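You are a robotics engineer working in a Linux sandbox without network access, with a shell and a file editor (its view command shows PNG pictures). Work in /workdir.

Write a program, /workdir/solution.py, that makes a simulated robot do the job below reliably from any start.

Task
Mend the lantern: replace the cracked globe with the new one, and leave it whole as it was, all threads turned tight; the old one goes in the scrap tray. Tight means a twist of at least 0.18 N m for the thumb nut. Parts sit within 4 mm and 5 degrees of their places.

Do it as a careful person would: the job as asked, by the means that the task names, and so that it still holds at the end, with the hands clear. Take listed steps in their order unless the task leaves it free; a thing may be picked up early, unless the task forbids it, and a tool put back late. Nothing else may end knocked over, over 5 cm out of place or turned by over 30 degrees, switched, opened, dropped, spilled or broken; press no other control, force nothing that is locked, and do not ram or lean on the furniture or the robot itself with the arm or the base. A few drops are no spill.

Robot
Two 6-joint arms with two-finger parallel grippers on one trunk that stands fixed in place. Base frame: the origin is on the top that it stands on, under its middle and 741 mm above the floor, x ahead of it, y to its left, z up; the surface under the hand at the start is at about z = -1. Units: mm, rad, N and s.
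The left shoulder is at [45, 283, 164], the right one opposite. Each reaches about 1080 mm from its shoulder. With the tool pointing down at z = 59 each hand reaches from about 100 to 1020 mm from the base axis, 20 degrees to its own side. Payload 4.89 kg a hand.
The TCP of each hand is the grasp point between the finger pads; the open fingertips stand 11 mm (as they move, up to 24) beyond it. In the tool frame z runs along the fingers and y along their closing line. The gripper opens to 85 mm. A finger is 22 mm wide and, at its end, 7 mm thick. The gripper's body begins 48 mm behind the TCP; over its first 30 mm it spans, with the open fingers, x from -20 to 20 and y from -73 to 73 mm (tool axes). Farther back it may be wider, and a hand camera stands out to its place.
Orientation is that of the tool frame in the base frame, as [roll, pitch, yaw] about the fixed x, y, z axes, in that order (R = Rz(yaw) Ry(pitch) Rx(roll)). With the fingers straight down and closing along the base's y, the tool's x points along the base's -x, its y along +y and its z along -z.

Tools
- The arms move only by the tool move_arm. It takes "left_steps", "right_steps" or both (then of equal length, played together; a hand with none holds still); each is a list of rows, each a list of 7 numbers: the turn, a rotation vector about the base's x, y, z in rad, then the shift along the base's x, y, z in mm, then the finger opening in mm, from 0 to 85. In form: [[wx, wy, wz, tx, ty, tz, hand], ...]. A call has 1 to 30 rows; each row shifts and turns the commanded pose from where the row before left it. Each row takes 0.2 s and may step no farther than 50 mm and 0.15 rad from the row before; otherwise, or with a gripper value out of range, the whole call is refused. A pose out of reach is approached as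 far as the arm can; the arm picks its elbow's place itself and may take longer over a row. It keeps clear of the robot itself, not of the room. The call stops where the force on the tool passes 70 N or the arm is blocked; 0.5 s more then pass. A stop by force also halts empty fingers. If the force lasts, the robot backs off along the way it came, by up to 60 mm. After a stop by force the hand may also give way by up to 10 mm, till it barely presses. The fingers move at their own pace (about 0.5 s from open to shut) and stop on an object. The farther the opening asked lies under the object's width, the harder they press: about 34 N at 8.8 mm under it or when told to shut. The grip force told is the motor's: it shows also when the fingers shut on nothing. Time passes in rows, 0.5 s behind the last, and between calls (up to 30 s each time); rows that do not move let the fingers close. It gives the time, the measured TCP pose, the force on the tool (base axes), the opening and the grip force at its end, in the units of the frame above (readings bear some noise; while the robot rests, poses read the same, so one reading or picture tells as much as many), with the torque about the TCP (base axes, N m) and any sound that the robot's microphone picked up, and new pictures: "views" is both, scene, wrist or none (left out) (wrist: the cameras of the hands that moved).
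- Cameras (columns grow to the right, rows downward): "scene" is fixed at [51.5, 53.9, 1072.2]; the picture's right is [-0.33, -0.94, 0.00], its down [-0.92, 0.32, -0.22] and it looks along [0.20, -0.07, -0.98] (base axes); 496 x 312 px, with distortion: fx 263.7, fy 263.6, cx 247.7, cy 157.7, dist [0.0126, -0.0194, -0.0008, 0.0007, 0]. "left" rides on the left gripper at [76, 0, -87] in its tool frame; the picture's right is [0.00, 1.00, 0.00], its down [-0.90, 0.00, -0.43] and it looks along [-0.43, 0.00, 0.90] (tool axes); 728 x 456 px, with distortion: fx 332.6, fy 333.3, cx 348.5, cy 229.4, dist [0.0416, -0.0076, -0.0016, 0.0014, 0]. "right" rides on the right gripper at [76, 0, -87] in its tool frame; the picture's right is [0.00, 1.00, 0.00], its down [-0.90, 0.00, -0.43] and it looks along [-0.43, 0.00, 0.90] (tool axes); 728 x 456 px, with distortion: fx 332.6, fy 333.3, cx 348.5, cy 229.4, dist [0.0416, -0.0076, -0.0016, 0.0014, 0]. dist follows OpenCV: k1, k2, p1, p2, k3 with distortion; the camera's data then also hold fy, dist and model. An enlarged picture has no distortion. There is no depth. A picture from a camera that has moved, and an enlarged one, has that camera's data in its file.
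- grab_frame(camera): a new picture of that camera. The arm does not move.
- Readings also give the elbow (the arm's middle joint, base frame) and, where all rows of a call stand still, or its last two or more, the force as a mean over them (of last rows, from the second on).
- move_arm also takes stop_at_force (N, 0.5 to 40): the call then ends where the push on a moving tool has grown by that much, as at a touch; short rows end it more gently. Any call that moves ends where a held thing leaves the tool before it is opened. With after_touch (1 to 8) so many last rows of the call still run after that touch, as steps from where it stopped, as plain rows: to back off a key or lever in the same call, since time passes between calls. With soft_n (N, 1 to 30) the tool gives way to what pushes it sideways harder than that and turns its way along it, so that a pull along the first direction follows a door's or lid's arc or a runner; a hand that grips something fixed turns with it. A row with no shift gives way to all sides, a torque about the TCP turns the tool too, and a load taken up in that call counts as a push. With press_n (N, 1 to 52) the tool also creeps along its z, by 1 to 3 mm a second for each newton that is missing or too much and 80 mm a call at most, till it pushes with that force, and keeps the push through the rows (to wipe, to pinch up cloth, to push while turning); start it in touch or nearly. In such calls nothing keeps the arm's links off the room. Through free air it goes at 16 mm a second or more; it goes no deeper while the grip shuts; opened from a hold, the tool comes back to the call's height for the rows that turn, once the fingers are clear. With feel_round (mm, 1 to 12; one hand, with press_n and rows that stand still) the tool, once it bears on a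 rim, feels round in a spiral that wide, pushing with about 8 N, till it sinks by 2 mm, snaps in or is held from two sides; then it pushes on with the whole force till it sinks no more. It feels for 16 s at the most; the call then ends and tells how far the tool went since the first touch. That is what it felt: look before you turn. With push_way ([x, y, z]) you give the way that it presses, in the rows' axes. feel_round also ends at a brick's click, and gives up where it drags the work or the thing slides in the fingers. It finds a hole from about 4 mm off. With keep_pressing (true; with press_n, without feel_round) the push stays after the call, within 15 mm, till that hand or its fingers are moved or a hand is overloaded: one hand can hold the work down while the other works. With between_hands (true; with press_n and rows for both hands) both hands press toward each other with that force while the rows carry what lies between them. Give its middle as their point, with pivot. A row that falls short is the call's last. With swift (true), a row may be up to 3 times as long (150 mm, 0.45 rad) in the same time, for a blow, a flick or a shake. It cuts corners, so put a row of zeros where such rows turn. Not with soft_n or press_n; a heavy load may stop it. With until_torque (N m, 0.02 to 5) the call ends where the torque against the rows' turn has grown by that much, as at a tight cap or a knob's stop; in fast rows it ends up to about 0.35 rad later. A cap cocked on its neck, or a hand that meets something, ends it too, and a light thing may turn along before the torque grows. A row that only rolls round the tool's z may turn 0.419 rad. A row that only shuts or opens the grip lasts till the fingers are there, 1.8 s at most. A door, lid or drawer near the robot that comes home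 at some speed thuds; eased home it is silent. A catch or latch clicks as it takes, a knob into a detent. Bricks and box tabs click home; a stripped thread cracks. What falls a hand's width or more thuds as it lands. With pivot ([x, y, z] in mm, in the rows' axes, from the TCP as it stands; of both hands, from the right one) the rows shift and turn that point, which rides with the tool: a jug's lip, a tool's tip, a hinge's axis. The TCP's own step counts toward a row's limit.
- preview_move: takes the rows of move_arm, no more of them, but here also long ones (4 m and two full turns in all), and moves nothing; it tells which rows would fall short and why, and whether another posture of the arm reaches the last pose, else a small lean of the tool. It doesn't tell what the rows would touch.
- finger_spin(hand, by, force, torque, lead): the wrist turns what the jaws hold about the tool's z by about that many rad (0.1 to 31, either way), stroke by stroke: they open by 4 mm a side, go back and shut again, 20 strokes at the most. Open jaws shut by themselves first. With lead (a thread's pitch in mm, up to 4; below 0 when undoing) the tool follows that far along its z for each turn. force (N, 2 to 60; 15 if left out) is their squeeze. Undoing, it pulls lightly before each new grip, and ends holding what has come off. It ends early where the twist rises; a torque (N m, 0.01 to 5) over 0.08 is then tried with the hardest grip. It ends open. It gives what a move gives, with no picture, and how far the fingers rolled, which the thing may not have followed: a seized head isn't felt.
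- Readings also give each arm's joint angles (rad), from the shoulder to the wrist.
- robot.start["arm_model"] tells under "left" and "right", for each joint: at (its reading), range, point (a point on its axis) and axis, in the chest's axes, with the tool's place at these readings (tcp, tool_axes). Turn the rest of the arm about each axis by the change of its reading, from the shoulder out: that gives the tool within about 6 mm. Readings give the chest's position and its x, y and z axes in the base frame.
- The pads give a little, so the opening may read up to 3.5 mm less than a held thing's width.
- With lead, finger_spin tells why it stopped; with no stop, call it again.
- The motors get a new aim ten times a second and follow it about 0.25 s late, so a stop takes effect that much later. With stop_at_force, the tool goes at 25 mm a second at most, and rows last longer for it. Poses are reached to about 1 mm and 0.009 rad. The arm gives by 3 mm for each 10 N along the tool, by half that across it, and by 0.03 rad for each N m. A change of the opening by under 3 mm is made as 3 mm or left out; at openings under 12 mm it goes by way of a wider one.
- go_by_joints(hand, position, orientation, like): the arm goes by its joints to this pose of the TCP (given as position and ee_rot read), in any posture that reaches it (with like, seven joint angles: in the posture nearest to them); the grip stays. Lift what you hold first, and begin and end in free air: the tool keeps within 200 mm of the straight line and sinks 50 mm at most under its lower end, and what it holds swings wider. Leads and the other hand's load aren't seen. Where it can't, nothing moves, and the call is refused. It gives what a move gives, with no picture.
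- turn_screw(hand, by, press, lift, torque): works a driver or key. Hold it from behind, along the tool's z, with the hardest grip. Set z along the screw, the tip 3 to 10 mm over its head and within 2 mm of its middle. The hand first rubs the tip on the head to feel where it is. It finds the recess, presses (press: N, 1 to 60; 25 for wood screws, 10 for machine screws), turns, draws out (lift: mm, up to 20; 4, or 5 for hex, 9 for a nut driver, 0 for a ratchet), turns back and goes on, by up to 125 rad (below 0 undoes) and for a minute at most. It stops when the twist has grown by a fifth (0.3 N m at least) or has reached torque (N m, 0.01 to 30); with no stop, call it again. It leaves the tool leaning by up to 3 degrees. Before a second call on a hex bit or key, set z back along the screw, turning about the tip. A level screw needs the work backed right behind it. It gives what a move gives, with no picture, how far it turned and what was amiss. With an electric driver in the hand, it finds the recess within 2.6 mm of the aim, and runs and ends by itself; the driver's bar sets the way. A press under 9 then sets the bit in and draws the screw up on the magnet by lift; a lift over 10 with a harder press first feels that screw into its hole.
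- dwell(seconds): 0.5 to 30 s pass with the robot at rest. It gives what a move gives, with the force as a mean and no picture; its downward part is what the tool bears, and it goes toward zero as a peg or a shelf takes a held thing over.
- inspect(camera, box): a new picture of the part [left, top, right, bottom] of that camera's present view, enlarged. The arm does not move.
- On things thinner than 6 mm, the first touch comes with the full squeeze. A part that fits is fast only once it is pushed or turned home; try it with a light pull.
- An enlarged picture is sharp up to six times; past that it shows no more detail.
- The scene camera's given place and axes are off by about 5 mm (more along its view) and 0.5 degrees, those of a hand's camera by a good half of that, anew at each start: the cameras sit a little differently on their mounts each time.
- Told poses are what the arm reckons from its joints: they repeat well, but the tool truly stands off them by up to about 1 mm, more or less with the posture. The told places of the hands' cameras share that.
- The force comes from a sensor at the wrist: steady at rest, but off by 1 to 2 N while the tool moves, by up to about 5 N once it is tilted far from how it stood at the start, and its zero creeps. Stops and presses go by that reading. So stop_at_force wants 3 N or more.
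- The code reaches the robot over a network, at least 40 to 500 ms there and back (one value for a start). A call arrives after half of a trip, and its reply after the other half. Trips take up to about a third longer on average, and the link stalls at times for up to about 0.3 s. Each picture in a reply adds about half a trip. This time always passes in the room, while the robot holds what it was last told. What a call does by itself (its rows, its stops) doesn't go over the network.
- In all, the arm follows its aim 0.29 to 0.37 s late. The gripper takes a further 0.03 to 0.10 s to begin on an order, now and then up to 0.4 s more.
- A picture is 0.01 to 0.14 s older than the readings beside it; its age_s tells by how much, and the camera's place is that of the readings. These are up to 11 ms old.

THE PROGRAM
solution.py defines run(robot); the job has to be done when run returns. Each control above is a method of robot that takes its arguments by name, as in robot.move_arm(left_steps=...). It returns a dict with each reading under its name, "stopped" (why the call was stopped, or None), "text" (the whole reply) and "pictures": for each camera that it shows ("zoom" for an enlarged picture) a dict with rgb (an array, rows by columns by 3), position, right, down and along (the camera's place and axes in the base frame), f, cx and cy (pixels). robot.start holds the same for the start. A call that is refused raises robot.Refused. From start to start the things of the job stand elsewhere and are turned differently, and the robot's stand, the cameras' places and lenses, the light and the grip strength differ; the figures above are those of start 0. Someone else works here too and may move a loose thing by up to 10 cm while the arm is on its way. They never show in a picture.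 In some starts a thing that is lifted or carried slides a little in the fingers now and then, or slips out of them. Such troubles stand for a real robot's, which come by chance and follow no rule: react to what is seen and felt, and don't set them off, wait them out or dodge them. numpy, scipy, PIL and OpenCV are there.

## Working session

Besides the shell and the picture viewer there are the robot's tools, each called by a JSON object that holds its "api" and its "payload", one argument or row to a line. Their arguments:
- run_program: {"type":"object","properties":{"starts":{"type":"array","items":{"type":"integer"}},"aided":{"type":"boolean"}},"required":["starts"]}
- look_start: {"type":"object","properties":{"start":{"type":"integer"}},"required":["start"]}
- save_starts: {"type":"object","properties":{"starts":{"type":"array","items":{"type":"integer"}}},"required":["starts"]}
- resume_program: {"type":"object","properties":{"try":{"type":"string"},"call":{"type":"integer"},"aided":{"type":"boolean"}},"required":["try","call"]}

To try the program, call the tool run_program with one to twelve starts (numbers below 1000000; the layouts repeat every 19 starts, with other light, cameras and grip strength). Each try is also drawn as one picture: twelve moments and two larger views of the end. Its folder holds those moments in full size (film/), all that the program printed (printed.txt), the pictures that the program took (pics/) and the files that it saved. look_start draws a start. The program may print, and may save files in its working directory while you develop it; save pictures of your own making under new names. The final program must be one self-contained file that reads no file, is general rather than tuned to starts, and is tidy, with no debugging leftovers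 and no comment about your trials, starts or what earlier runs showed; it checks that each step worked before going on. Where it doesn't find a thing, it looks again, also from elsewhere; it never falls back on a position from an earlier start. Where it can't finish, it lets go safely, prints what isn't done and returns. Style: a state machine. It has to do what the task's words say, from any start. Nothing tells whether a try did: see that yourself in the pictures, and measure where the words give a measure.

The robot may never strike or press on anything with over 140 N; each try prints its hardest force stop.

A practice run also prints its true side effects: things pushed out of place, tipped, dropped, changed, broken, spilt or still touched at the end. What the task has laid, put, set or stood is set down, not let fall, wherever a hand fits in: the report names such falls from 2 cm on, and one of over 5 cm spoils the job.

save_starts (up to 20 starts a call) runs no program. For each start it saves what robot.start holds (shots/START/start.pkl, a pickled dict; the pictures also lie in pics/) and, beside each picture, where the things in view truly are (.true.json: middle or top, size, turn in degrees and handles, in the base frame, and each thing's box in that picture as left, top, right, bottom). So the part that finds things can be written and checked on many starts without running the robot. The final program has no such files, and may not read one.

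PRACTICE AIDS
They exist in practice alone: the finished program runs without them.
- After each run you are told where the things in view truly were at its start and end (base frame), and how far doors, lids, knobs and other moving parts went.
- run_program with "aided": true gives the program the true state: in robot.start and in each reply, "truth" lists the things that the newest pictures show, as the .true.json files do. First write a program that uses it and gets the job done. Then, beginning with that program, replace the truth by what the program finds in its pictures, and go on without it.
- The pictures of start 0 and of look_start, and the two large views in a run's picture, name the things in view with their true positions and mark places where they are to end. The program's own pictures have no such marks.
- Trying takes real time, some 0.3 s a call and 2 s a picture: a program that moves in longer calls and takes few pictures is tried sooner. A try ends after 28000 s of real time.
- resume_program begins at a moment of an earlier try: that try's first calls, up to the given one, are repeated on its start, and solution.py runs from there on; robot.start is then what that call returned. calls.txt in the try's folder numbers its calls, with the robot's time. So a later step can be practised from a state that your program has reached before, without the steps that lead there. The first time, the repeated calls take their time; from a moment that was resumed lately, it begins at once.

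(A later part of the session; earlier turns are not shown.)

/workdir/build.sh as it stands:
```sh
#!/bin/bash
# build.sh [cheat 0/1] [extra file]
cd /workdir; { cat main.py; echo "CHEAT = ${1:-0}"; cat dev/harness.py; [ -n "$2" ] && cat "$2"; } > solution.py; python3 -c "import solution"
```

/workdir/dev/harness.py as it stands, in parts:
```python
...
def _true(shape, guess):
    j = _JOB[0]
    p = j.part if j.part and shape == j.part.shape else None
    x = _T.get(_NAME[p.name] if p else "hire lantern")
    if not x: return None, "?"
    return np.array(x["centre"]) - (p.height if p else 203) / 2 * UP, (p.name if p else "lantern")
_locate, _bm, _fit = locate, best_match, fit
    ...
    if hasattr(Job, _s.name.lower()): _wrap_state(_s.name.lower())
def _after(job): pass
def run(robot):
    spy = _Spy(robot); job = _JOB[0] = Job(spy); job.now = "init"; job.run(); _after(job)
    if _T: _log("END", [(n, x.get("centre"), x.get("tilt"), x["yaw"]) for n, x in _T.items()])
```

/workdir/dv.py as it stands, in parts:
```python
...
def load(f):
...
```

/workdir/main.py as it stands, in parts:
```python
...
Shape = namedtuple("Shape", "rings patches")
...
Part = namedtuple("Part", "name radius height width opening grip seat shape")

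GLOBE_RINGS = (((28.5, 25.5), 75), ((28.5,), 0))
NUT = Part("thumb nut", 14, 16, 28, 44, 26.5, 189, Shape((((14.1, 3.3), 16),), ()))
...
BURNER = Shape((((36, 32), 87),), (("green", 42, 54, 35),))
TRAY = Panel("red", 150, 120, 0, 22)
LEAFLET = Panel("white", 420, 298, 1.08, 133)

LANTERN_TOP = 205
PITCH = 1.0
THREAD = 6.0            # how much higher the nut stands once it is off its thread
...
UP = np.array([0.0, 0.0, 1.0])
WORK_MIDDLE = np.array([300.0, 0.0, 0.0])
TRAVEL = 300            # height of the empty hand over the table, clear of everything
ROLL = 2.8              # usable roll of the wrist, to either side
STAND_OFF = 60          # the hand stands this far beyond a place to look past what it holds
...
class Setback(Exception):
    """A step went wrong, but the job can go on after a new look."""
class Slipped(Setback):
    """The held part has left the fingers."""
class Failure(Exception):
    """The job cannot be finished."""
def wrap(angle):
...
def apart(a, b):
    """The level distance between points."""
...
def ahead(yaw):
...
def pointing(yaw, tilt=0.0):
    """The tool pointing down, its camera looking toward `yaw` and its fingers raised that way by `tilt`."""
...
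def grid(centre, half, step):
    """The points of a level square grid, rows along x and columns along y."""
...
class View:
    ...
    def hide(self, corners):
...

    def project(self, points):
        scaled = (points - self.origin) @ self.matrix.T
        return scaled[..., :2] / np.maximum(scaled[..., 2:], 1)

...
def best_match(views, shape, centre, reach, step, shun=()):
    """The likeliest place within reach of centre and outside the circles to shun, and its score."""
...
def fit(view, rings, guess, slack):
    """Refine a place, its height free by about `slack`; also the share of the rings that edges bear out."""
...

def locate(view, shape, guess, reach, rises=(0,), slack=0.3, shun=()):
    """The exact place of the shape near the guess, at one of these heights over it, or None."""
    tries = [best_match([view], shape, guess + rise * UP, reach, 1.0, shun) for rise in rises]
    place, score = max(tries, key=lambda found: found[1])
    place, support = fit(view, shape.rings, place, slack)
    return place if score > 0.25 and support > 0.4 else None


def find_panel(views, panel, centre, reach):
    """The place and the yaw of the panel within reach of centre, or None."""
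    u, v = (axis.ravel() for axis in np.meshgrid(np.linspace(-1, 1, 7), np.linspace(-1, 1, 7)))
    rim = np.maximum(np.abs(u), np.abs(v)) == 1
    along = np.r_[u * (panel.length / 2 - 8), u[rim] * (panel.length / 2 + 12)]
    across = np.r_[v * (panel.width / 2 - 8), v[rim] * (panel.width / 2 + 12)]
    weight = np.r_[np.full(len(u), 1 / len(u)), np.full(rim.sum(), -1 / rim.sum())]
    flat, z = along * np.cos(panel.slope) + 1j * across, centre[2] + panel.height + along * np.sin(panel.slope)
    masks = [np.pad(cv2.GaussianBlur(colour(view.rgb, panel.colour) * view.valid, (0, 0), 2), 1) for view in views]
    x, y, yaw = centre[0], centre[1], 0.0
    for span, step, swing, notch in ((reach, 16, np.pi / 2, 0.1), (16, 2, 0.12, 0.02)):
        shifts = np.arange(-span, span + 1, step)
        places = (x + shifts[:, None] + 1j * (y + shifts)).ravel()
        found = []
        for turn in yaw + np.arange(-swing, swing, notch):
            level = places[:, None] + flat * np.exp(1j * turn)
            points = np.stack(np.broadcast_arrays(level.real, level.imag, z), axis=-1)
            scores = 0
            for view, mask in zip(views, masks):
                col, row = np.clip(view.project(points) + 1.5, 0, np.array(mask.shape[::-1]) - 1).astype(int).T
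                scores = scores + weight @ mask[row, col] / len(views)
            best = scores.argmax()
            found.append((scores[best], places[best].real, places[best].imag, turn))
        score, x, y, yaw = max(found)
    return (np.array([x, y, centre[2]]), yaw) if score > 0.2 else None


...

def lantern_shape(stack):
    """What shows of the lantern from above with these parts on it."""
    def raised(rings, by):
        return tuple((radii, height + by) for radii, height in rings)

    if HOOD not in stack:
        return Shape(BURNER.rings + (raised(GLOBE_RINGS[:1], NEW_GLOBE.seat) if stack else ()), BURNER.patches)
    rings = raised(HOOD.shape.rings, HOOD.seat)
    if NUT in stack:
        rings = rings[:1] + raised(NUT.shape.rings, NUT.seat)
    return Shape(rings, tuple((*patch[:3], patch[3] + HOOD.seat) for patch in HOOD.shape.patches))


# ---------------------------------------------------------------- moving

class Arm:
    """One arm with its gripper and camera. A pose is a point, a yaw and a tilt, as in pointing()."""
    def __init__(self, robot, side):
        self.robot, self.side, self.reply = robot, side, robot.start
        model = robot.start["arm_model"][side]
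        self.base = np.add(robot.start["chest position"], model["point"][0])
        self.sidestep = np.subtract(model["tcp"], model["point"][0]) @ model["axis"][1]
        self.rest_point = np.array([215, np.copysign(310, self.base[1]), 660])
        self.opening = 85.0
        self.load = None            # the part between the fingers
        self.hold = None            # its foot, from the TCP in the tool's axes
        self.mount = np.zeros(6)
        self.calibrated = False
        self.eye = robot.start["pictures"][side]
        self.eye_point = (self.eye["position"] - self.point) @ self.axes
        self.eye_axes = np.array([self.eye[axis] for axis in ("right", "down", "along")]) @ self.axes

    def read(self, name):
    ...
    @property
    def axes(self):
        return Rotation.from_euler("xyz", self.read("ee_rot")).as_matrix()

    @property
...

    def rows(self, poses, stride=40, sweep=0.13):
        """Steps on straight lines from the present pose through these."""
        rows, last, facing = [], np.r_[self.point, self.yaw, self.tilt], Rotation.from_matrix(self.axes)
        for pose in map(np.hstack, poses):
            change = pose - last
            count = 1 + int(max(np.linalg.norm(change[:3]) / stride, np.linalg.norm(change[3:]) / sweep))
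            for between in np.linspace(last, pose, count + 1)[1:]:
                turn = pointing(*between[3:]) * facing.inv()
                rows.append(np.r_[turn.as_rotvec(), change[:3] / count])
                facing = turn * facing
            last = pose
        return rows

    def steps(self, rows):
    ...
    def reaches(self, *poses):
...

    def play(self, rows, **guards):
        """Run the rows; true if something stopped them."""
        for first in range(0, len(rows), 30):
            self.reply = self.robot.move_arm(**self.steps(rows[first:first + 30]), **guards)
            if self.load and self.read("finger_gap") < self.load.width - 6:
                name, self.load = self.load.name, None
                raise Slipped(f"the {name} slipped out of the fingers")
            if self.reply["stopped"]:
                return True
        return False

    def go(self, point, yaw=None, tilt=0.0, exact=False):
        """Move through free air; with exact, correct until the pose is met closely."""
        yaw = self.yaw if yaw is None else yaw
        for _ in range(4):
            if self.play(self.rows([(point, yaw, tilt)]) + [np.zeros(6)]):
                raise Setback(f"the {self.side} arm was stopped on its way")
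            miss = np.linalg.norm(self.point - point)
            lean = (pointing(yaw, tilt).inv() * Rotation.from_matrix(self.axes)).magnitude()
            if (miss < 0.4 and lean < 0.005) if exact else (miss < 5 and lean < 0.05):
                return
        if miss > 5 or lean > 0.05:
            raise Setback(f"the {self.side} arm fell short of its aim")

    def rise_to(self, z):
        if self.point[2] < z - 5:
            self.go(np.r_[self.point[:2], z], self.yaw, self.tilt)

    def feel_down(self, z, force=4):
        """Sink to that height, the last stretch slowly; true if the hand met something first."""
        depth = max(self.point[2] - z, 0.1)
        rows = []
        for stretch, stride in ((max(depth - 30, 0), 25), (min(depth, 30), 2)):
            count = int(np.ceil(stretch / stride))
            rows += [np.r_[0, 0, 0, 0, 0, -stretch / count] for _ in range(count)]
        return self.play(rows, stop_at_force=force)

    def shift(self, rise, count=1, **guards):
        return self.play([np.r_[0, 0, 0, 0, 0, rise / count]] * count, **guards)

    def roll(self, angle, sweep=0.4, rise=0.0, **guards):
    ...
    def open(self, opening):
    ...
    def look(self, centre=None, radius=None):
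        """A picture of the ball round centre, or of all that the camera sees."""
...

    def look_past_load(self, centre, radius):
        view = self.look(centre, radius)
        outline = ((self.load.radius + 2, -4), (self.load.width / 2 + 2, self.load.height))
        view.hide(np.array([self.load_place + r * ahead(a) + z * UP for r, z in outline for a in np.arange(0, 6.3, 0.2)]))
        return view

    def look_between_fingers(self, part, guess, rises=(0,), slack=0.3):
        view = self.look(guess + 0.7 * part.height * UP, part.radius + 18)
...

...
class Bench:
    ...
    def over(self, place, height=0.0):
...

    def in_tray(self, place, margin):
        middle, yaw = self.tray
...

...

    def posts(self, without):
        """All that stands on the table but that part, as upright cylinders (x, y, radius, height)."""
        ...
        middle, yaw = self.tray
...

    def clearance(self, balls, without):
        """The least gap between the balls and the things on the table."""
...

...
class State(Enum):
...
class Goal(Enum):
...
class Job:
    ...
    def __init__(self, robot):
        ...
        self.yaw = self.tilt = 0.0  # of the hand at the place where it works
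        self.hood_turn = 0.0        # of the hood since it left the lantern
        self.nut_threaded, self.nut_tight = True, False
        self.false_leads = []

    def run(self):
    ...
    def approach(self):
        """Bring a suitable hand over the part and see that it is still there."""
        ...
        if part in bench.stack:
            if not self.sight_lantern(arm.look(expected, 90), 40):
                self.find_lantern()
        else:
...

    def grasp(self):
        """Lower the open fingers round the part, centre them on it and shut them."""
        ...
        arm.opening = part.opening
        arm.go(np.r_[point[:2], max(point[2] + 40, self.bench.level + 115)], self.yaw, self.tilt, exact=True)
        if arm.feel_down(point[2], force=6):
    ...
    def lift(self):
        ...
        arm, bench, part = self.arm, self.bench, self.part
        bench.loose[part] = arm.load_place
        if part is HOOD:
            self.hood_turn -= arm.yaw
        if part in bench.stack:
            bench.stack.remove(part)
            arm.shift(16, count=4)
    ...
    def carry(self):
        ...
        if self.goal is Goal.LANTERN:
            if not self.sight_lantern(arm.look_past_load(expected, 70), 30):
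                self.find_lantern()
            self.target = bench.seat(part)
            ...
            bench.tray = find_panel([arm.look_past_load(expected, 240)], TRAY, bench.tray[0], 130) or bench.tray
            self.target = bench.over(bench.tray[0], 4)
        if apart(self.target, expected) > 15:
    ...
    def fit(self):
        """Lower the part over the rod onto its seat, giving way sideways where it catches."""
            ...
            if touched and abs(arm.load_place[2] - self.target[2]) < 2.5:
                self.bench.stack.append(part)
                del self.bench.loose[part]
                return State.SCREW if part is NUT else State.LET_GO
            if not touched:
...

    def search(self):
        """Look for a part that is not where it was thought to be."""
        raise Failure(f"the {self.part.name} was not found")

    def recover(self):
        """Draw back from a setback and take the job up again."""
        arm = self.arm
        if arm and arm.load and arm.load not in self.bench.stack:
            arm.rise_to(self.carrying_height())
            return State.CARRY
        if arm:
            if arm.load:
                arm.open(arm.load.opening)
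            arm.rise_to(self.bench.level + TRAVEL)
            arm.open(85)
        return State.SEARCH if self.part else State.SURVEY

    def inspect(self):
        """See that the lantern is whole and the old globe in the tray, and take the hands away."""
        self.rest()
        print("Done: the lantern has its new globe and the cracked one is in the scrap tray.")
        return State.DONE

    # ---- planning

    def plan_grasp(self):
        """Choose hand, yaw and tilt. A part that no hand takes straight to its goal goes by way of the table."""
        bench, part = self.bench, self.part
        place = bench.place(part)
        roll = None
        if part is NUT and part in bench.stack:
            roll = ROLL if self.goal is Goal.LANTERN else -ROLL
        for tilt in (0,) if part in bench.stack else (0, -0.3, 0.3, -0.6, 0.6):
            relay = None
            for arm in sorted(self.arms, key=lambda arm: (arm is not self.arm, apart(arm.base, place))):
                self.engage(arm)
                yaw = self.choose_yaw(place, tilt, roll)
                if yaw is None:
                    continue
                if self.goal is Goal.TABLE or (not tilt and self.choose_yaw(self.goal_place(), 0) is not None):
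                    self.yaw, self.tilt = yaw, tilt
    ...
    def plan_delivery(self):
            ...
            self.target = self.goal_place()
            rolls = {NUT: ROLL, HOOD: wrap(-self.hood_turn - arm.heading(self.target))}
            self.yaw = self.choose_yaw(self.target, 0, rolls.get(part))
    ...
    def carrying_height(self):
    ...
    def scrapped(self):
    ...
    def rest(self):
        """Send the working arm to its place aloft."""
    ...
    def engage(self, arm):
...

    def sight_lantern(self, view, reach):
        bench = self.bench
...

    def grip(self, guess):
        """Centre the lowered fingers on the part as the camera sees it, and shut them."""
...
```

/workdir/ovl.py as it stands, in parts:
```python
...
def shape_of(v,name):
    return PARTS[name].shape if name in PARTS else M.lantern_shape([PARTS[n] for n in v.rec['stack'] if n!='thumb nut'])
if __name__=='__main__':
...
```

```bash
cd /workdir && cat > ed.py <<'E'
class Ed:
    def __init__(s,f='/workdir/main.py'): s.f=f; s.t=open(f).read()
    def rep(s,a,b,n=1):
        assert s.t.count(a)>=1 and (n==0 or s.t.count(a)==n),(s.t.count(a),a); s.t=s.t.replace(a,b)
    def between(s,a,b,new):
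        i=s.t.index(a); j=s.t.index(b,i+1); s.t=s.t[:i]+new+s.t[j:]
    def save(s): open(s.f,'w').write(s.t)
E
python3 - <<'E'
from ed import Ed
e=Ed()
e.between('GLOBE_RINGS =','TRAY = Panel','''GLOBE_SHAPE = Shape((((28, 25.3), 75), ((28.3,), 0)), (("glass", 25, 29, 75),))
NUT = Part("thumb nut", 14, 16, 28, 44, 26.5, 189, Shape((((14.05, 3.25), 16),), ()))
HOOD = Part("hood", 50, 34, 42, 62, 40, 155, Shape((((50,), 1), ((19,), 34)), (("green", 25, 48, 5),)))
OLD_GLOBE = Part("cracked globe", 28.5, 75, 57, 85, 78.5, 80, GLOBE_SHAPE)
NEW_GLOBE = OLD_GLOBE._replace(name="new globe")
BURNER = Shape((((55.9,), 36), ((35.1, 31.8), 87.5)), (("green", 42, 54, 40),))
ROD_TIP = Shape((((2.1,), 203), ((3.0,), 201.5)), ())
''')
e.between('def locate','def find_panel','''def locate(view, shape, guess, reach, rises=(0,), slack=0.3, step=1.0):
    """The exact place of the shape near the guess, at one of these heights over it, or None."""
    tries = [best_match([view], shape, guess + rise * UP, reach, step) for rise in rises]
    place, score = max(tries, key=lambda found: found[1])
    place, support = fit(view, shape.rings, place, slack)
    return place if score > 0.25 and support > 0.4 else None


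''')
e.between('def lantern_shape','# ---------------------------------------------------------------- moving','''def lantern_shape(stack):
    """What shows of the lantern from above with these parts on it."""
    def seated(features, part):
        return tuple((*feature[:-1], feature[-1] + part.seat) for feature in features)

    if HOOD not in stack:
        return BURNER
    rings = seated(HOOD.shape.rings, HOOD)
    if NUT in stack:
        rings = rings[:1] + seated(NUT.shape.rings, NUT)
    return Shape(rings, seated(HOOD.shape.patches, HOOD))


''')
e.rep('''    def project(self, points):''','''    def hide_round(self, place, outline):
        """Mask out a round thing, given as circles (radius, height) over its place."""
        round_about = np.array([ahead(angle) for angle in np.arange(0, 6.2, 0.3)])
        self.hide(np.vstack([place + radius * round_about + height * UP for radius, height in outline]))

    def project(self, points):''')
e.rep('''        self.opening = 85.0
''','''        self.aim = self.point, self.facing      # the commanded pose, as far as it is known
        self.opening = 85.0
''')
e.rep('''        self.mount = np.zeros(6)
''','''        self.turned = Counter()     # how far it has turned each part about the upright
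        self.mount = np.zeros(6)
''')
e.rep('''    def axes(self):
        return Rotation.from_euler("xyz", self.read("ee_rot")).as_matrix()
''','''    def facing(self):
        return Rotation.from_euler("xyz", self.read("ee_rot"))

    @property
    def axes(self):
        return self.facing.as_matrix()
''')
e.rep('np.r_[self.point, self.yaw, self.tilt], Rotation.from_matrix(self.axes)','np.r_[self.aim[0], self.yaw, self.tilt], self.aim[1]')
e.between('    def play(','    def feel_down','''    def play(self, rows, **guards):
        """Run the rows; true if something stopped them."""
        for first in range(0, len(rows), 30):
            batch, yaw = rows[first:first + 30], self.yaw
            self.reply = self.robot.move_arm(**self.steps(batch), **guards)
            self.follow_aim(batch, reset=self.reply["stopped"] or "press_n" in guards)
            self.turned[self.load] += self.yaw - yaw
            if self.load and self.read("finger_gap") < self.load.width - 6:
                self.load = None
                raise Slipped("the part slipped out of the fingers")
            if self.reply["stopped"]:
                return True
        return False

    def follow_aim(self, rows, reset):
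        """The rows move the commanded pose; readings scatter round it, so they correct it only by degrees."""
        point, facing = self.aim
        for row in rows:
            point, facing = point + row[3:], Rotation.from_rotvec(row[:3]) * facing
        shift, turn = self.point - point, (self.facing * facing.inv()).as_rotvec()
        lost = reset or np.linalg.norm(shift) > 5 or np.linalg.norm(turn) > 0.05
        trust = 1.0 if lost else 0.0 if self.load else 0.3
        self.aim = point + trust * shift, Rotation.from_rotvec(trust * turn) * facing

    def go(self, point, yaw=None, tilt=0.0):
        """Move through free air."""
        yaw = self.yaw if yaw is None else yaw
        for _ in range(2):
            if self.play(self.rows([(point, yaw, tilt)], stride=30 if self.load else 45) + [np.zeros(6)]):
                raise Setback(f"the {self.side} arm was stopped on its way")
            if np.linalg.norm(self.point - point) < 5 and (pointing(yaw, tilt).inv() * self.facing).magnitude() < 0.05:
                return
        raise Setback(f"the {self.side} arm fell short of its aim")

    def rise_to(self, z):
        rise = z - self.point[2]
        if rise > 5 and self.shift(rise, count=int(rise / 30) + 1):
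            raise Setback(f"the {self.side} arm was stopped on its way up")

''')
e.between('    def look_past_load','    def look_between','''    def look_past_load(self, centre, radius):
        view = self.look(centre, radius)
        if self.load:
            view.hide_round(self.load_place, [(self.load.radius + 1, 0), (self.load.width / 2 + 1, self.load.height)])
        return view

''')
e.rep(', exact=True','',0)
e.rep('def rows(self, poses, stride=40,','def rows(self, poses, stride,')
e.rep('''        self.hood_turn = 0.0        # of the hood since it left the lantern
''','')
e.rep('''        self.false_leads = []
''','')
e.rep('''        if part is HOOD:
            self.hood_turn -= arm.yaw
''','')
e.rep('''        if part is HOOD:
            self.hood_turn += arm.yaw
''','')
e.rep('''            rolls = {NUT: ROLL, HOOD: wrap(-self.hood_turn - arm.heading(self.target))}''','''            as_it_was = arm.yaw - sum(each.turned[part] for each in self.arms)
            rolls = {NUT: ROLL, HOOD: wrap(as_it_was - arm.heading(self.target))}''')
e.rep('''    def clearance(self''','''    def hide_known(self, view, without):
        """Mask all the other things out of the view."""
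        for x, y, radius, height in self.posts(without):
            if apart((x, y), view.origin) < 500:
                view.hide_round(self.over((x, y)), [(radius, 0), (radius, height)])

    def clearance(self''')
e.rep('''            if not self.sight_lantern(arm.look(expected, 90), 40):
                self.find_lantern()''','''            if not self.sight_lantern():
                self.find_lantern()
                return State.DECIDE''')
e.rep('''            if not self.sight_lantern(arm.look_past_load(expected, 70), 30):
                self.find_lantern()''','''            if not self.sight_lantern():
                self.find_lantern()
                return State.CARRY''')
e.between('    def search(self)','    # ---- planning','''    def search(self):
        """Take stock anew: the lantern, the tray, the part in question and the other loose parts."""
        bench, part = self.bench, self.part
        last = bench.place(part)
        self.find_lantern()
        if self.sits_on_lantern(part):
            bench.put_on_lantern(part)
        elif part is NUT and self.nut_threaded:
            return State.DECIDE
        else:
            bench.take_off_lantern(part, bench.over(last))
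        self.find_tray()
        for loose in sorted(bench.loose, key=lambda other: other is part):
            self.find_part(loose)
        return State.DECIDE

    def recover(self):
        """Draw back from a setback. A part that is still held is set aside, to be taken up afresh."""
        arm, bench = self.arm, self.bench
        if arm and arm.load and arm.load not in bench.stack:
            arm.rise_to(self.carrying_height())
            if self.goal is Goal.TABLE and self.target is not None:
                bench.note_blocked(self.target)
            self.goal = Goal.TABLE
            return State.CARRY
        if arm:
            if arm.load:
                arm.open(arm.load.opening)
            elif arm.opening == 0 and self.part in bench.loose:
                bench.loose[self.part] = bench.over(arm.point)
            arm.rise_to(bench.level + TRAVEL)
            arm.open(85)
        return State.SEARCH if self.part else State.SURVEY

    def inspect(self):
        """See that the lantern is whole and the old globe in the tray, and take the hands away."""
        bench = self.bench
        self.find_lantern()
        view = self.arm.look(bench.seat(HOOD), 70)
        if locate(view, lantern_shape(bench.stack), bench.over(bench.lantern), 4) is None:
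            raise Failure("the lantern does not look whole")
        self.find_tray()
        self.find_part(OLD_GLOBE)
        if not self.scrapped():
            return State.DECIDE
        self.rest()
        print("Done: the lantern has its new globe and the cracked one is in the scrap tray.")
        return State.DONE

    # ---- finding

    def lookouts(self, near):
        """Put a camera over that place, turned this way and that, then all over the table; yields what it faces."""
        bench = self.bench
        afar = sorted(((x, y) for x in (110, 330, 550) for y in range(-520, 521, 260)), key=lambda xy: apart(xy, near))
        for centre, roll in [(near, 0), (near, -2.1), (near, 2.1)] + [(xy, None) for xy in afar]:
            centre = bench.over(centre)
            if not self.arm or not self.arm.load and centre[1] * np.sign(self.arm.base[1]) < -300:
                self.engage(min(self.arms, key=lambda arm: apart(arm.base, centre)))
            arm = self.arm
            for share in (0, 0.25, 0.5, 0.75, 1):
                point = bench.over(centre + share * (WORK_MIDDLE - centre), LOOKOUT)
                heading = arm.heading(point)
                toward = np.arctan2(*(centre - WORK_MIDDLE)[1::-1])
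                pose = point, heading + (np.clip(wrap(toward - heading), -2.4, 2.4) if roll is None else roll), 0
                if apart(point, WORK_MIDDLE) < 320 and point[0] < 480 and arm.reaches(pose):
                    arm.go(*pose)
                    yield centre
                    break

    def sight_lantern(self, guess=None):
        """Take the lantern's exact place from where the hand is, by the rod's tip if that shows."""
        bench = self.bench
        guess = bench.over(bench.lantern if guess is None else guess)
        view = self.arm.look_past_load(guess + (170 if HOOD in bench.stack else 110) * UP, 75)
        place = locate(view, lantern_shape(bench.stack[:2]), guess, 25)
        if place is None:
            return False
        tip = None if NUT in bench.stack else locate(view, ROD_TIP, bench.over(place), 3.5, step=0.3)
        bench.lantern = place if tip is None else tip
        return True

    def find_lantern(self):
        bench = self.bench
        for centre in self.lookouts(bench.lantern):
            view = self.arm.look_past_load(centre + 100 * UP, 200)
            guess, score = best_match([view], lantern_shape(bench.stack[:2]), centre, 240, 2.0)
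            if score > 0.2 and self.sight_lantern(guess):
                return
        raise Failure("the lantern was not found")

    def find_tray(self):
        for centre in self.lookouts(self.bench.tray[0]):
            tray = find_panel([self.arm.look(centre, 240)], TRAY, centre, 160)
            if tray:
                self.bench.tray = tray
                return
        raise Failure("the scrap tray was not found")

    def find_part(self, part):
        """Find a part that stands on the table or in the tray."""
        bench = self.bench
        for centre in self.lookouts(bench.loose[part]):
            view = self.arm.look(centre, 190)
            bench.hide_known(view, part)
            guess, score = best_match([view], part.shape, centre, 260, 1.3)
            if score > 0.15:
                guess = bench.over(guess, TRAY_FLOOR * bench.in_tray(guess, 0))
                place = locate(self.arm.look(guess + part.height / 2 * UP, part.radius + 40), part.shape, guess, 8)
                if place is not None:
                    bench.loose[part] = place
                    return
        raise Failure(f"the {part.name} was not found")

    def sits_on_lantern(self, part):
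        seat = self.bench.seat(part)
        return locate(self.arm.look(seat + part.height * UP, part.radius + 30), part.shape, seat, 3) is not None

''')
e.between('    def sight_lantern(self, view, reach)','    def grip(self','')
e.rep('''    def in_tray(self''','''    def put_on_lantern(self, part):
        if part not in self.stack:
            self.stack.append(part)
            del self.loose[part]

    def take_off_lantern(self, part, place):
        self.loose[part] = place
        if part in self.stack:
            self.stack.remove(part)

    def in_tray(self''')
e.rep('''    def posts(self''','''    def note_blocked(self, place):
        self.bare[apart(grid(WORK_MIDDLE, self.CELLS, self.CELL), place) < 30] = False

    def posts(self''')
e.rep('''        bench.loose[part] = arm.load_place
        if part in bench.stack:
            bench.stack.remove(part)
            arm.shift(16, count=4)
''','''        bench.take_off_lantern(part, arm.load_place)
        arm.shift(16, count=3)
''')
e.rep('''                self.bench.stack.append(part)
                del self.bench.loose[part]
''','''                self.bench.put_on_lantern(part)
''')
e.rep('tray[0], 4)','tray[0], TRAY_FLOOR)',2)
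e.rep('LANTERN_TOP = 205\n','TRAY_FLOOR = 4\nLANTERN_TOP = 205\n')
e.rep('ROLL = 2.8 ','LOOKOUT = 420           # its height to search from\nROLL = 2.8 ')
e.save()
e=Ed('/workdir/dev/harness.py')
e.rep('(p.name if p else "lantern")','(p.name if p else "rod" if shape == ROD_TIP else "lantern")')
e.rep('def _after(job): pass','''def _after(job): pass
_fa = Arm.follow_aim
def _fa2(self, rows, reset):
    p = self.aim[0] + sum(r[3:] for r in rows)
    if not reset: open("aim.txt", "a").write("%d %.2f %.2f %.2f\\n" % (bool(self.load), *(self.point - p)))
    _fa(self, rows, reset)
Arm.follow_aim = _fa2''')
e.save()
E
sed -i "s/    return PARTS\[name\].shape if name in PARTS else/    return PARTS[name].shape if name in PARTS else M.ROD_TIP if name=='rod' else/" ovl.py
cat > dev/undo.py <<'E'
def _after(job):
    if not job.nut_tight: return
    job.part, job.goal = NUT, Goal.TABLE; job.approach(); job.grasp(); arm = job.arm; z = arm.read("torque")[2]; arm.shift(-2); o = []
    for i in range(7): arm.roll(0.02); o.append(round(float(z - arm.read("torque")[2]), 2))
    print("undo", o, arm.read("grip_force")); arm.open(44); job.rest()
E
./build.sh 0 dev/undo.py
```

```text
(no output)
```

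{"api": "run_program", "payload": {
  "starts": [0,2,4,5,6,7,9,14,15,17,18,10],
  "aided": true
}}

```text
start 0: the program ran to its end; ended at 612 s after 329 calls; force stops 0; side effects: none; picture: runs/017_start0/film.png
truly, at the start (base frame, mm): hire lantern middle [175.0, 16.0, 101.0], turned -162.0 degrees; new globe middle [149.0, -140.0, 37.0], turned -3.0 degrees; lantern hood middle [175.0, 16.0, 171.0], turned -162.0 degrees; thumb nut middle [175.0, 16.0, 196.0], turned -162.0 degrees; scrap tray inside top [302.0, 171.0, 3.0], turned -101.0 degrees; lantern leaflet middle [559.0, -100.0, 132.0], turned -106.0 degrees; scrap tray middle [302.0, 171.0, 14.0], turned -101.0 degrees
truly, at the end (base frame, mm): hire lantern middle [175.0, 15.0, 101.0], turned -159.0 degrees; new globe middle [175.0, 16.0, 117.0], turned -3.0 degrees; lantern hood middle [176.0, 16.0, 171.0], turned -158.0 degrees; thumb nut middle [175.0, 15.0, 196.0], turned -123.0 degrees; cracked globe middle [300.0, 172.0, 41.0], turned -159.0 degrees; scrap tray inside top [302.0, 171.0, 3.0], turned -101.0 degrees
The thumb nut withstands 0.30 N m.
Done: the lantern has its new globe and the cracked one is in the scrap tray.
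undo [0.25, 0.23, 0.21, 0.21, 0.19, 0.12, 0.15] 33.8

start 2: the program ran to its end; ended at 604 s after 428 calls; force stops 0; side effects: none; picture: runs/017_start2/film.png
truly, at the start (base frame, mm): hire lantern middle [195.0, 64.0, 101.0], turned -129.0 degrees; new globe middle [96.0, -190.0, 37.0], turned -146.0 degrees; lantern hood middle [195.0, 64.0, 172.0], turned -129.0 degrees; thumb nut middle [195.0, 64.0, 197.0], turned -129.0 degrees; cracked globe middle [195.0, 64.0, 117.0], turned -129.0 degrees; scrap tray inside top [274.0, 269.0, 4.0], turned -98.0 degrees; lantern leaflet middle [482.0, 62.0, 132.0], turned -115.0 degrees
truly, at the end (base frame, mm): hire lantern middle [195.0, 63.0, 101.0], turned -128.0 degrees; new globe middle [195.0, 64.0, 117.0], turned -146.0 degrees; lantern hood middle [195.0, 63.0, 172.0], turned -129.0 degrees; thumb nut middle [195.0, 63.0, 197.0], turned -145.0 degrees; cracked globe middle [277.0, 267.0, 41.0], turned -126.0 degrees; scrap tray inside top [274.0, 269.0, 4.0], turned -98.0 degrees
Setback: the part slipped out of the fingers.
The thumb nut withstands 0.29 N m.
Done: the lantern has its new globe and the cracked one is in the scrap tray.
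undo [0.29, 0.26, 0.21, 0.23, 0.22, 0.24, 0.15] 37.5

start 4: the program ran to its end; ended at 665 s after 368 calls; force stops 0; side effects: none; picture: runs/017_start4/film.png
truly, at the start (base frame, mm): hire lantern middle [274.0, -41.0, 98.0], turned -142.0 degrees; new globe middle [220.0, -255.0, 34.0], turned 0.0 degrees; lantern hood middle [274.0, -41.0, 168.0], turned -142.0 degrees; thumb nut middle [274.0, -41.0, 193.0], turned -142.0 degrees; cracked globe middle [274.0, -41.0, 114.0], turned -142.0 degrees; scrap tray inside top [213.0, 146.0, 0.0], turned -82.0 degrees; lantern leaflet middle [584.0, -112.0, 129.0], turned -87.0 degrees
truly, at the end (base frame, mm): hire lantern middle [274.0, -41.0, 98.0], turned -143.0 degrees; new globe middle [274.0, -42.0, 114.0], turned -1.0 degrees; lantern hood middle [275.0, -41.0, 168.0], turned -142.0 degrees; thumb nut middle [274.0, -41.0, 193.0], turned -82.0 degrees; cracked globe middle [213.0, 146.0, 38.0], turned -142.0 degrees; scrap tray inside top [213.0, 146.0, 0.0], turned -82.0 degrees
The thumb nut withstands 0.30 N m.
Done: the lantern has its new globe and the cracked one is in the scrap tray.
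undo [0.19, 0.28, 0.3, 0.27, 0.33, 0.27, 0.26] 39.0

start 5: the program ran to its end; ended at 646 s after 365 calls; force stops 0; side effects: none; picture: runs/017_start5/film.png
truly, at the start (base frame, mm): hire lantern middle [203.0, -76.0, 95.0], turned -84.0 degrees; new globe middle [236.0, -282.0, 31.0], turned 155.0 degrees; lantern hood middle [203.0, -76.0, 165.0], turned -84.0 degrees; thumb nut middle [203.0, -76.0, 190.0], turned -84.0 degrees; scrap tray inside top [213.0, 207.0, -3.0], turned -86.0 degrees; enamel mug middle [677.0, -486.0, 33.0], turned -80.0 degrees; lantern leaflet middle [490.0, -136.0, 126.0], turned -95.0 degrees
truly, at the end (base frame, mm): hire lantern middle [203.0, -76.0, 95.0], turned -84.0 degrees; lantern hood middle [204.0, -76.0, 165.0], turned -67.0 degrees; thumb nut middle [203.0, -76.0, 190.0], turned 84.0 degrees; cracked globe middle [212.0, 207.0, 35.0], turned -83.0 degrees; scrap tray inside top [213.0, 207.0, -3.0], turned -86.0 degrees
Setback: the part slipped out of the fingers.
The thumb nut withstands 0.29 N m.
Done: the lantern has its new globe and the cracked one is in the scrap tray.
undo [0.13, 0.17, 0.22, 0.24, 0.21, 0.3, 0.21] 36.6

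start 6: the program ran to its end; ended at 507 s after 318 calls; force stops 0; side effects: none; picture: runs/017_start6/film.png
truly, at the start (base frame, mm): hire lantern middle [153.0, -80.0, 95.0], turned -82.0 degrees; new globe middle [320.0, -59.0, 31.0], turned 54.0 degrees; lantern hood middle [153.0, -80.0, 165.0], turned -82.0 degrees; thumb nut middle [153.0, -80.0, 190.0], turned -82.0 degrees; scrap tray inside top [293.0, 153.0, -3.0], turned -97.0 degrees; lantern leaflet middle [520.0, -74.0, 126.0], turned -111.0 degrees; enamel mug middle [620.0, -614.0, 33.0], turned -91.0 degrees
truly, at the end (base frame, mm): hire lantern middle [153.0, -80.0, 95.0], turned -81.0 degrees; new globe middle [154.0, -80.0, 111.0], turned 54.0 degrees; lantern hood middle [153.0, -81.0, 165.0], turned -83.0 degrees; thumb nut middle [153.0, -80.0, 190.0], turned -22.0 degrees; cracked globe middle [293.0, 158.0, 35.0], turned -81.0 degrees; scrap tray inside top [293.0, 153.0, -3.0], turned -97.0 degrees
The thumb nut withstands 0.29 N m.
Done: the lantern has its new globe and the cracked one is in the scrap tray.
undo [0.16, 0.11, 0.12, 0.14, 0.12, 0.16, 0.17] 37.9

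start 7: the program ran to its end; ended at 245 s after 227 calls; force stops 0; side effects: none; picture: runs/017_start7/film.png
truly, at the start (base frame, mm): hire lantern middle [203.0, 98.0, 93.0], turned -119.0 degrees; new globe middle [205.0, -189.0, 29.0], turned 165.0 degrees; lantern hood middle [203.0, 98.0, 164.0], turned -119.0 degrees; thumb nut middle [203.0, 98.0, 189.0], turned -119.0 degrees; scrap tray inside top [186.0, 275.0, -4.0], turned -76.0 degrees; lantern leaflet middle [480.0, 0.0, 125.0], turned -80.0 degrees
truly, at the end (base frame, mm): hire lantern middle [203.0, 98.0, 93.0], turned -118.0 degrees; new globe middle [205.0, -189.0, 29.0], turned 165.0 degrees; lantern hood middle [203.0, 98.0, 164.0], turned -118.0 degrees; thumb nut middle [245.0, -70.0, 0.0], turned -97.0 degrees; cracked globe middle [203.0, 98.0, 109.0], turned -118.0 degrees; scrap tray inside top [186.0, 275.0, -4.0], turned -76.0 degrees
Not finished, as there is no room to set the hood down: the new globe is not on the lantern; the hood is not on the lantern; the thumb nut is not on the lantern; the cracked globe is not in the scrap tray; the thumb nut has not been tightened.

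start 9: the program ran to its end; ended at 509 s after 339 calls; force stops 0; side effects: none; picture: runs/017_start9/film.png
truly, at the start (base frame, mm): hire lantern middle [186.0, -14.0, 92.0], turned -118.0 degrees; new globe middle [391.0, 66.0, 28.0], turned 93.0 degrees; lantern hood middle [186.0, -14.0, 162.0], turned -118.0 degrees; thumb nut middle [186.0, -14.0, 187.0], turned -118.0 degrees; scrap tray inside top [339.0, 232.0, -6.0], turned -102.0 degrees; lantern leaflet middle [604.0, -70.0, 123.0], turned -100.0 degrees
truly, at the end (base frame, mm): hire lantern middle [184.0, -14.0, 92.0], turned -116.0 degrees; new globe middle [340.0, 226.0, 107.0], turned 94.0 degrees; lantern hood middle [335.0, -280.0, 7.0], turned -143.0 degrees; thumb nut middle [306.0, -146.0, -2.0], turned -108.0 degrees; cracked globe middle [339.0, 232.0, 32.0], turned -116.0 degrees; scrap tray inside top [339.0, 232.0, -6.0], turned -102.0 degrees
Setback: the part slipped out of the fingers.
Setback: the right arm was stopped on its way up.
Setback: something is in the way under the cracked globe.
Setback: something is in the way under the cracked globe.
Setback: something is in the way under the cracked globe.
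Setback: something is in the way under the cracked globe.
Setback: something is in the way under the cracked globe.
Not finished, as the step 'carry' keeps failing: the hood is not on the lantern; the thumb nut is not on the lantern; the cracked globe is not in the scrap tray; the thumb nut has not been tightened.

start 14: the program ran to its end; ended at 648 s after 344 calls; force stops 0; side effects: none; picture: runs/017_start14/film.png
truly, at the start (base frame, mm): hire lantern middle [245.0, -16.0, 97.0], turned -136.0 degrees; new globe middle [193.0, -225.0, 33.0], turned -95.0 degrees; lantern hood middle [245.0, -16.0, 167.0], turned -136.0 degrees; thumb nut middle [245.0, -16.0, 192.0], turned -136.0 degrees; cracked globe middle [245.0, -16.0, 113.0], turned -136.0 degrees; scrap tray inside top [310.0, 155.0, -1.0], turned -104.0 degrees; lantern leaflet middle [475.0, -192.0, 128.0], turned -97.0 degrees; scrap tray middle [310.0, 155.0, 10.0], turned -104.0 degrees
truly, at the end (base frame, mm): hire lantern middle [245.0, -17.0, 97.0], turned -134.0 degrees; new globe middle [245.0, -17.0, 113.0], turned -94.0 degrees; lantern hood middle [245.0, -16.0, 167.0], turned -132.0 degrees; thumb nut middle [245.0, -17.0, 192.0], turned 8.0 degrees; cracked globe middle [311.0, 156.0, 37.0], turned -134.0 degrees; scrap tray inside top [310.0, 155.0, -1.0], turned -104.0 degrees
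Setback: the part slipped out of the fingers.
The thumb nut withstands 0.29 N m.
Done: the lantern has its new globe and the cracked one is in the scrap tray.
undo [0.28, 0.19, 0.22, 0.23, 0.14, 0.2, 0.2] 41.7

start 15: the program ran to its end; ended at 548 s after 345 calls; force stops 0; side effects: none; picture: runs/017_start15/film.png
truly, at the start (base frame, mm): hire lantern middle [332.0, 147.0, 95.0], turned -72.0 degrees; new globe middle [109.0, -118.0, 31.0], turned 43.0 degrees; lantern hood middle [332.0, 147.0, 165.0], turned -72.0 degrees; thumb nut middle [332.0, 147.0, 190.0], turned -72.0 degrees; cracked globe middle [332.0, 147.0, 111.0], turned -72.0 degrees; scrap tray inside top [154.0, 96.0, -3.0], turned 103.0 degrees; lantern leaflet middle [574.0, 135.0, 126.0], turned -66.0 degrees
truly, at the end (base frame, mm): hire lantern middle [332.0, 147.0, 95.0], turned -71.0 degrees; new globe middle [109.0, -118.0, 31.0], turned 43.0 degrees; lantern hood middle [332.0, 147.0, 165.0], turned -70.0 degrees; thumb nut middle [304.0, 321.0, 1.0], turned -13.0 degrees; cracked globe middle [332.0, 147.0, 111.0], turned -70.0 degrees; scrap tray inside top [154.0, 96.0, -3.0], turned 103.0 degrees
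Setback: the part slipped out of the fingers.
Setback: the fingers did not get hold of the thumb nut.
Setback: the fingers did not get hold of the thumb nut.
Setback: the fingers did not get hold of the thumb nut.
Setback: the fingers did not get hold of the thumb nut.
Setback: the fingers did not get hold of the thumb nut.
Setback: the fingers did not get hold of the thumb nut.
Setback: the fingers did not get hold of the thumb nut.
Setback: the fingers did not get hold of the thumb nut.
Setback: the fingers did not get hold of the thumb nut.
Not finished, as the step 'approach' keeps failing: the new globe is not on the lantern; the cracked globe is not in the scrap tray; the thumb nut has not been tightened.

start 17: the program ran to its end; ended at 502 s after 329 calls; force stops 0; side effects: none; picture: runs/017_start17/film.png
truly, at the start (base frame, mm): hire lantern middle [427.0, -56.0, 96.0], turned -108.0 degrees; new globe middle [329.0, 103.0, 32.0], turned 108.0 degrees; lantern hood middle [427.0, -56.0, 167.0], turned -108.0 degrees; thumb nut middle [427.0, -56.0, 192.0], turned -108.0 degrees; cracked globe middle [427.0, -56.0, 112.0], turned -108.0 degrees; scrap tray inside top [297.0, 252.0, -1.0], turned -92.0 degrees; lantern leaflet middle [623.0, -13.0, 127.0], turned -95.0 degrees
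truly, at the end (base frame, mm): hire lantern middle [424.0, -54.0, 96.0], turned -108.0 degrees; new globe middle [425.0, -55.0, 112.0], turned 106.0 degrees; lantern hood middle [425.0, -55.0, 167.0], turned -108.0 degrees; thumb nut middle [424.0, -54.0, 192.0], turned -47.0 degrees; cracked globe middle [292.0, 257.0, 36.0], turned -107.0 degrees; scrap tray inside top [297.0, 252.0, -1.0], turned -92.0 degrees
The thumb nut withstands 0.28 N m.
Done: the lantern has its new globe and the cracked one is in the scrap tray.
undo [0.31, 0.26, 0.27, 0.3, 0.24, 0.23, 0.22] 42.3

start 18: the program ran to its end; ended at 909 s after 559 calls; force stops 0; side effects: none; picture: runs/017_start18/film.png
truly, at the start (base frame, mm): hire lantern middle [248.0, -97.0, 95.0], turned -162.0 degrees; lantern hood middle [248.0, -97.0, 165.0], turned -162.0 degrees; thumb nut middle [248.0, -97.0, 190.0], turned -162.0 degrees; cracked globe middle [248.0, -97.0, 111.0], turned -162.0 degrees; scrap tray inside top [227.0, 119.0, -3.0], turned -91.0 degrees; lantern leaflet middle [464.0, 10.0, 126.0], turned -83.0 degrees; enamel mug middle [634.0, -608.0, 33.0], turned -85.0 degrees
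truly, at the end (base frame, mm): hire lantern middle [248.0, -99.0, 95.0], turned -161.0 degrees; new globe middle [247.0, -98.0, 111.0], turned 35.0 degrees; lantern hood middle [248.0, -98.0, 165.0], turned -160.0 degrees; thumb nut middle [248.0, -99.0, 190.0], turned -60.0 degrees; cracked globe middle [225.0, 120.0, 35.0], turned -163.0 degrees; scrap tray inside top [227.0, 119.0, -3.0], turned -91.0 degrees
Setback: the part slipped out of the fingers.
Setback: the fingers did not get hold of the thumb nut.
Setback: the fingers did not get hold of the thumb nut.
Setback: the fingers did not get hold of the thumb nut.
Setback: the fingers did not get hold of the thumb nut.
Setback: the fingers did not get hold of the thumb nut.
Setback: the fingers did not get hold of the thumb nut.
Setback: the fingers did not get hold of the thumb nut.
Setback: the part slipped out of the fingers.
The thumb nut withstands 0.28 N m.
Done: the lantern has its new globe and the cracked one is in the scrap tray.
undo [0.14, 0.09, 0.23, 0.16, 0.2, 0.14, 0.07] 35.9

start 10: the program ran to its end; ended at 527 s after 334 calls; force stops 0; side effects: none; picture: runs/017_start10/film.png
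truly, at the start (base frame, mm): hire lantern middle [368.0, -61.0, 101.0], turned -103.0 degrees; new globe middle [221.0, -178.0, 37.0], turned -173.0 degrees; lantern hood middle [368.0, -61.0, 171.0], turned -103.0 degrees; thumb nut middle [368.0, -61.0, 196.0], turned -103.0 degrees; cracked globe middle [368.0, -61.0, 117.0], turned -103.0 degrees; scrap tray inside top [336.0, 151.0, 3.0], turned -100.0 degrees; lantern leaflet middle [547.0, -81.0, 132.0], turned -98.0 degrees
truly, at the end (base frame, mm): hire lantern middle [367.0, -61.0, 101.0], turned -103.0 degrees; new globe middle [368.0, -61.0, 117.0], turned -174.0 degrees; lantern hood middle [367.0, -61.0, 171.0], turned -103.0 degrees; thumb nut middle [367.0, -61.0, 196.0], turned -44.0 degrees; cracked globe middle [339.0, 152.0, 41.0], turned -102.0 degrees; scrap tray inside top [336.0, 151.0, 3.0], turned -100.0 degrees
The thumb nut withstands 0.31 N m.
Done: the lantern has its new globe and the cracked one is in the scrap tray.
undo [0.32, 0.29, 0.3, 0.26, 0.23, 0.22, 0.24] 34.7
```

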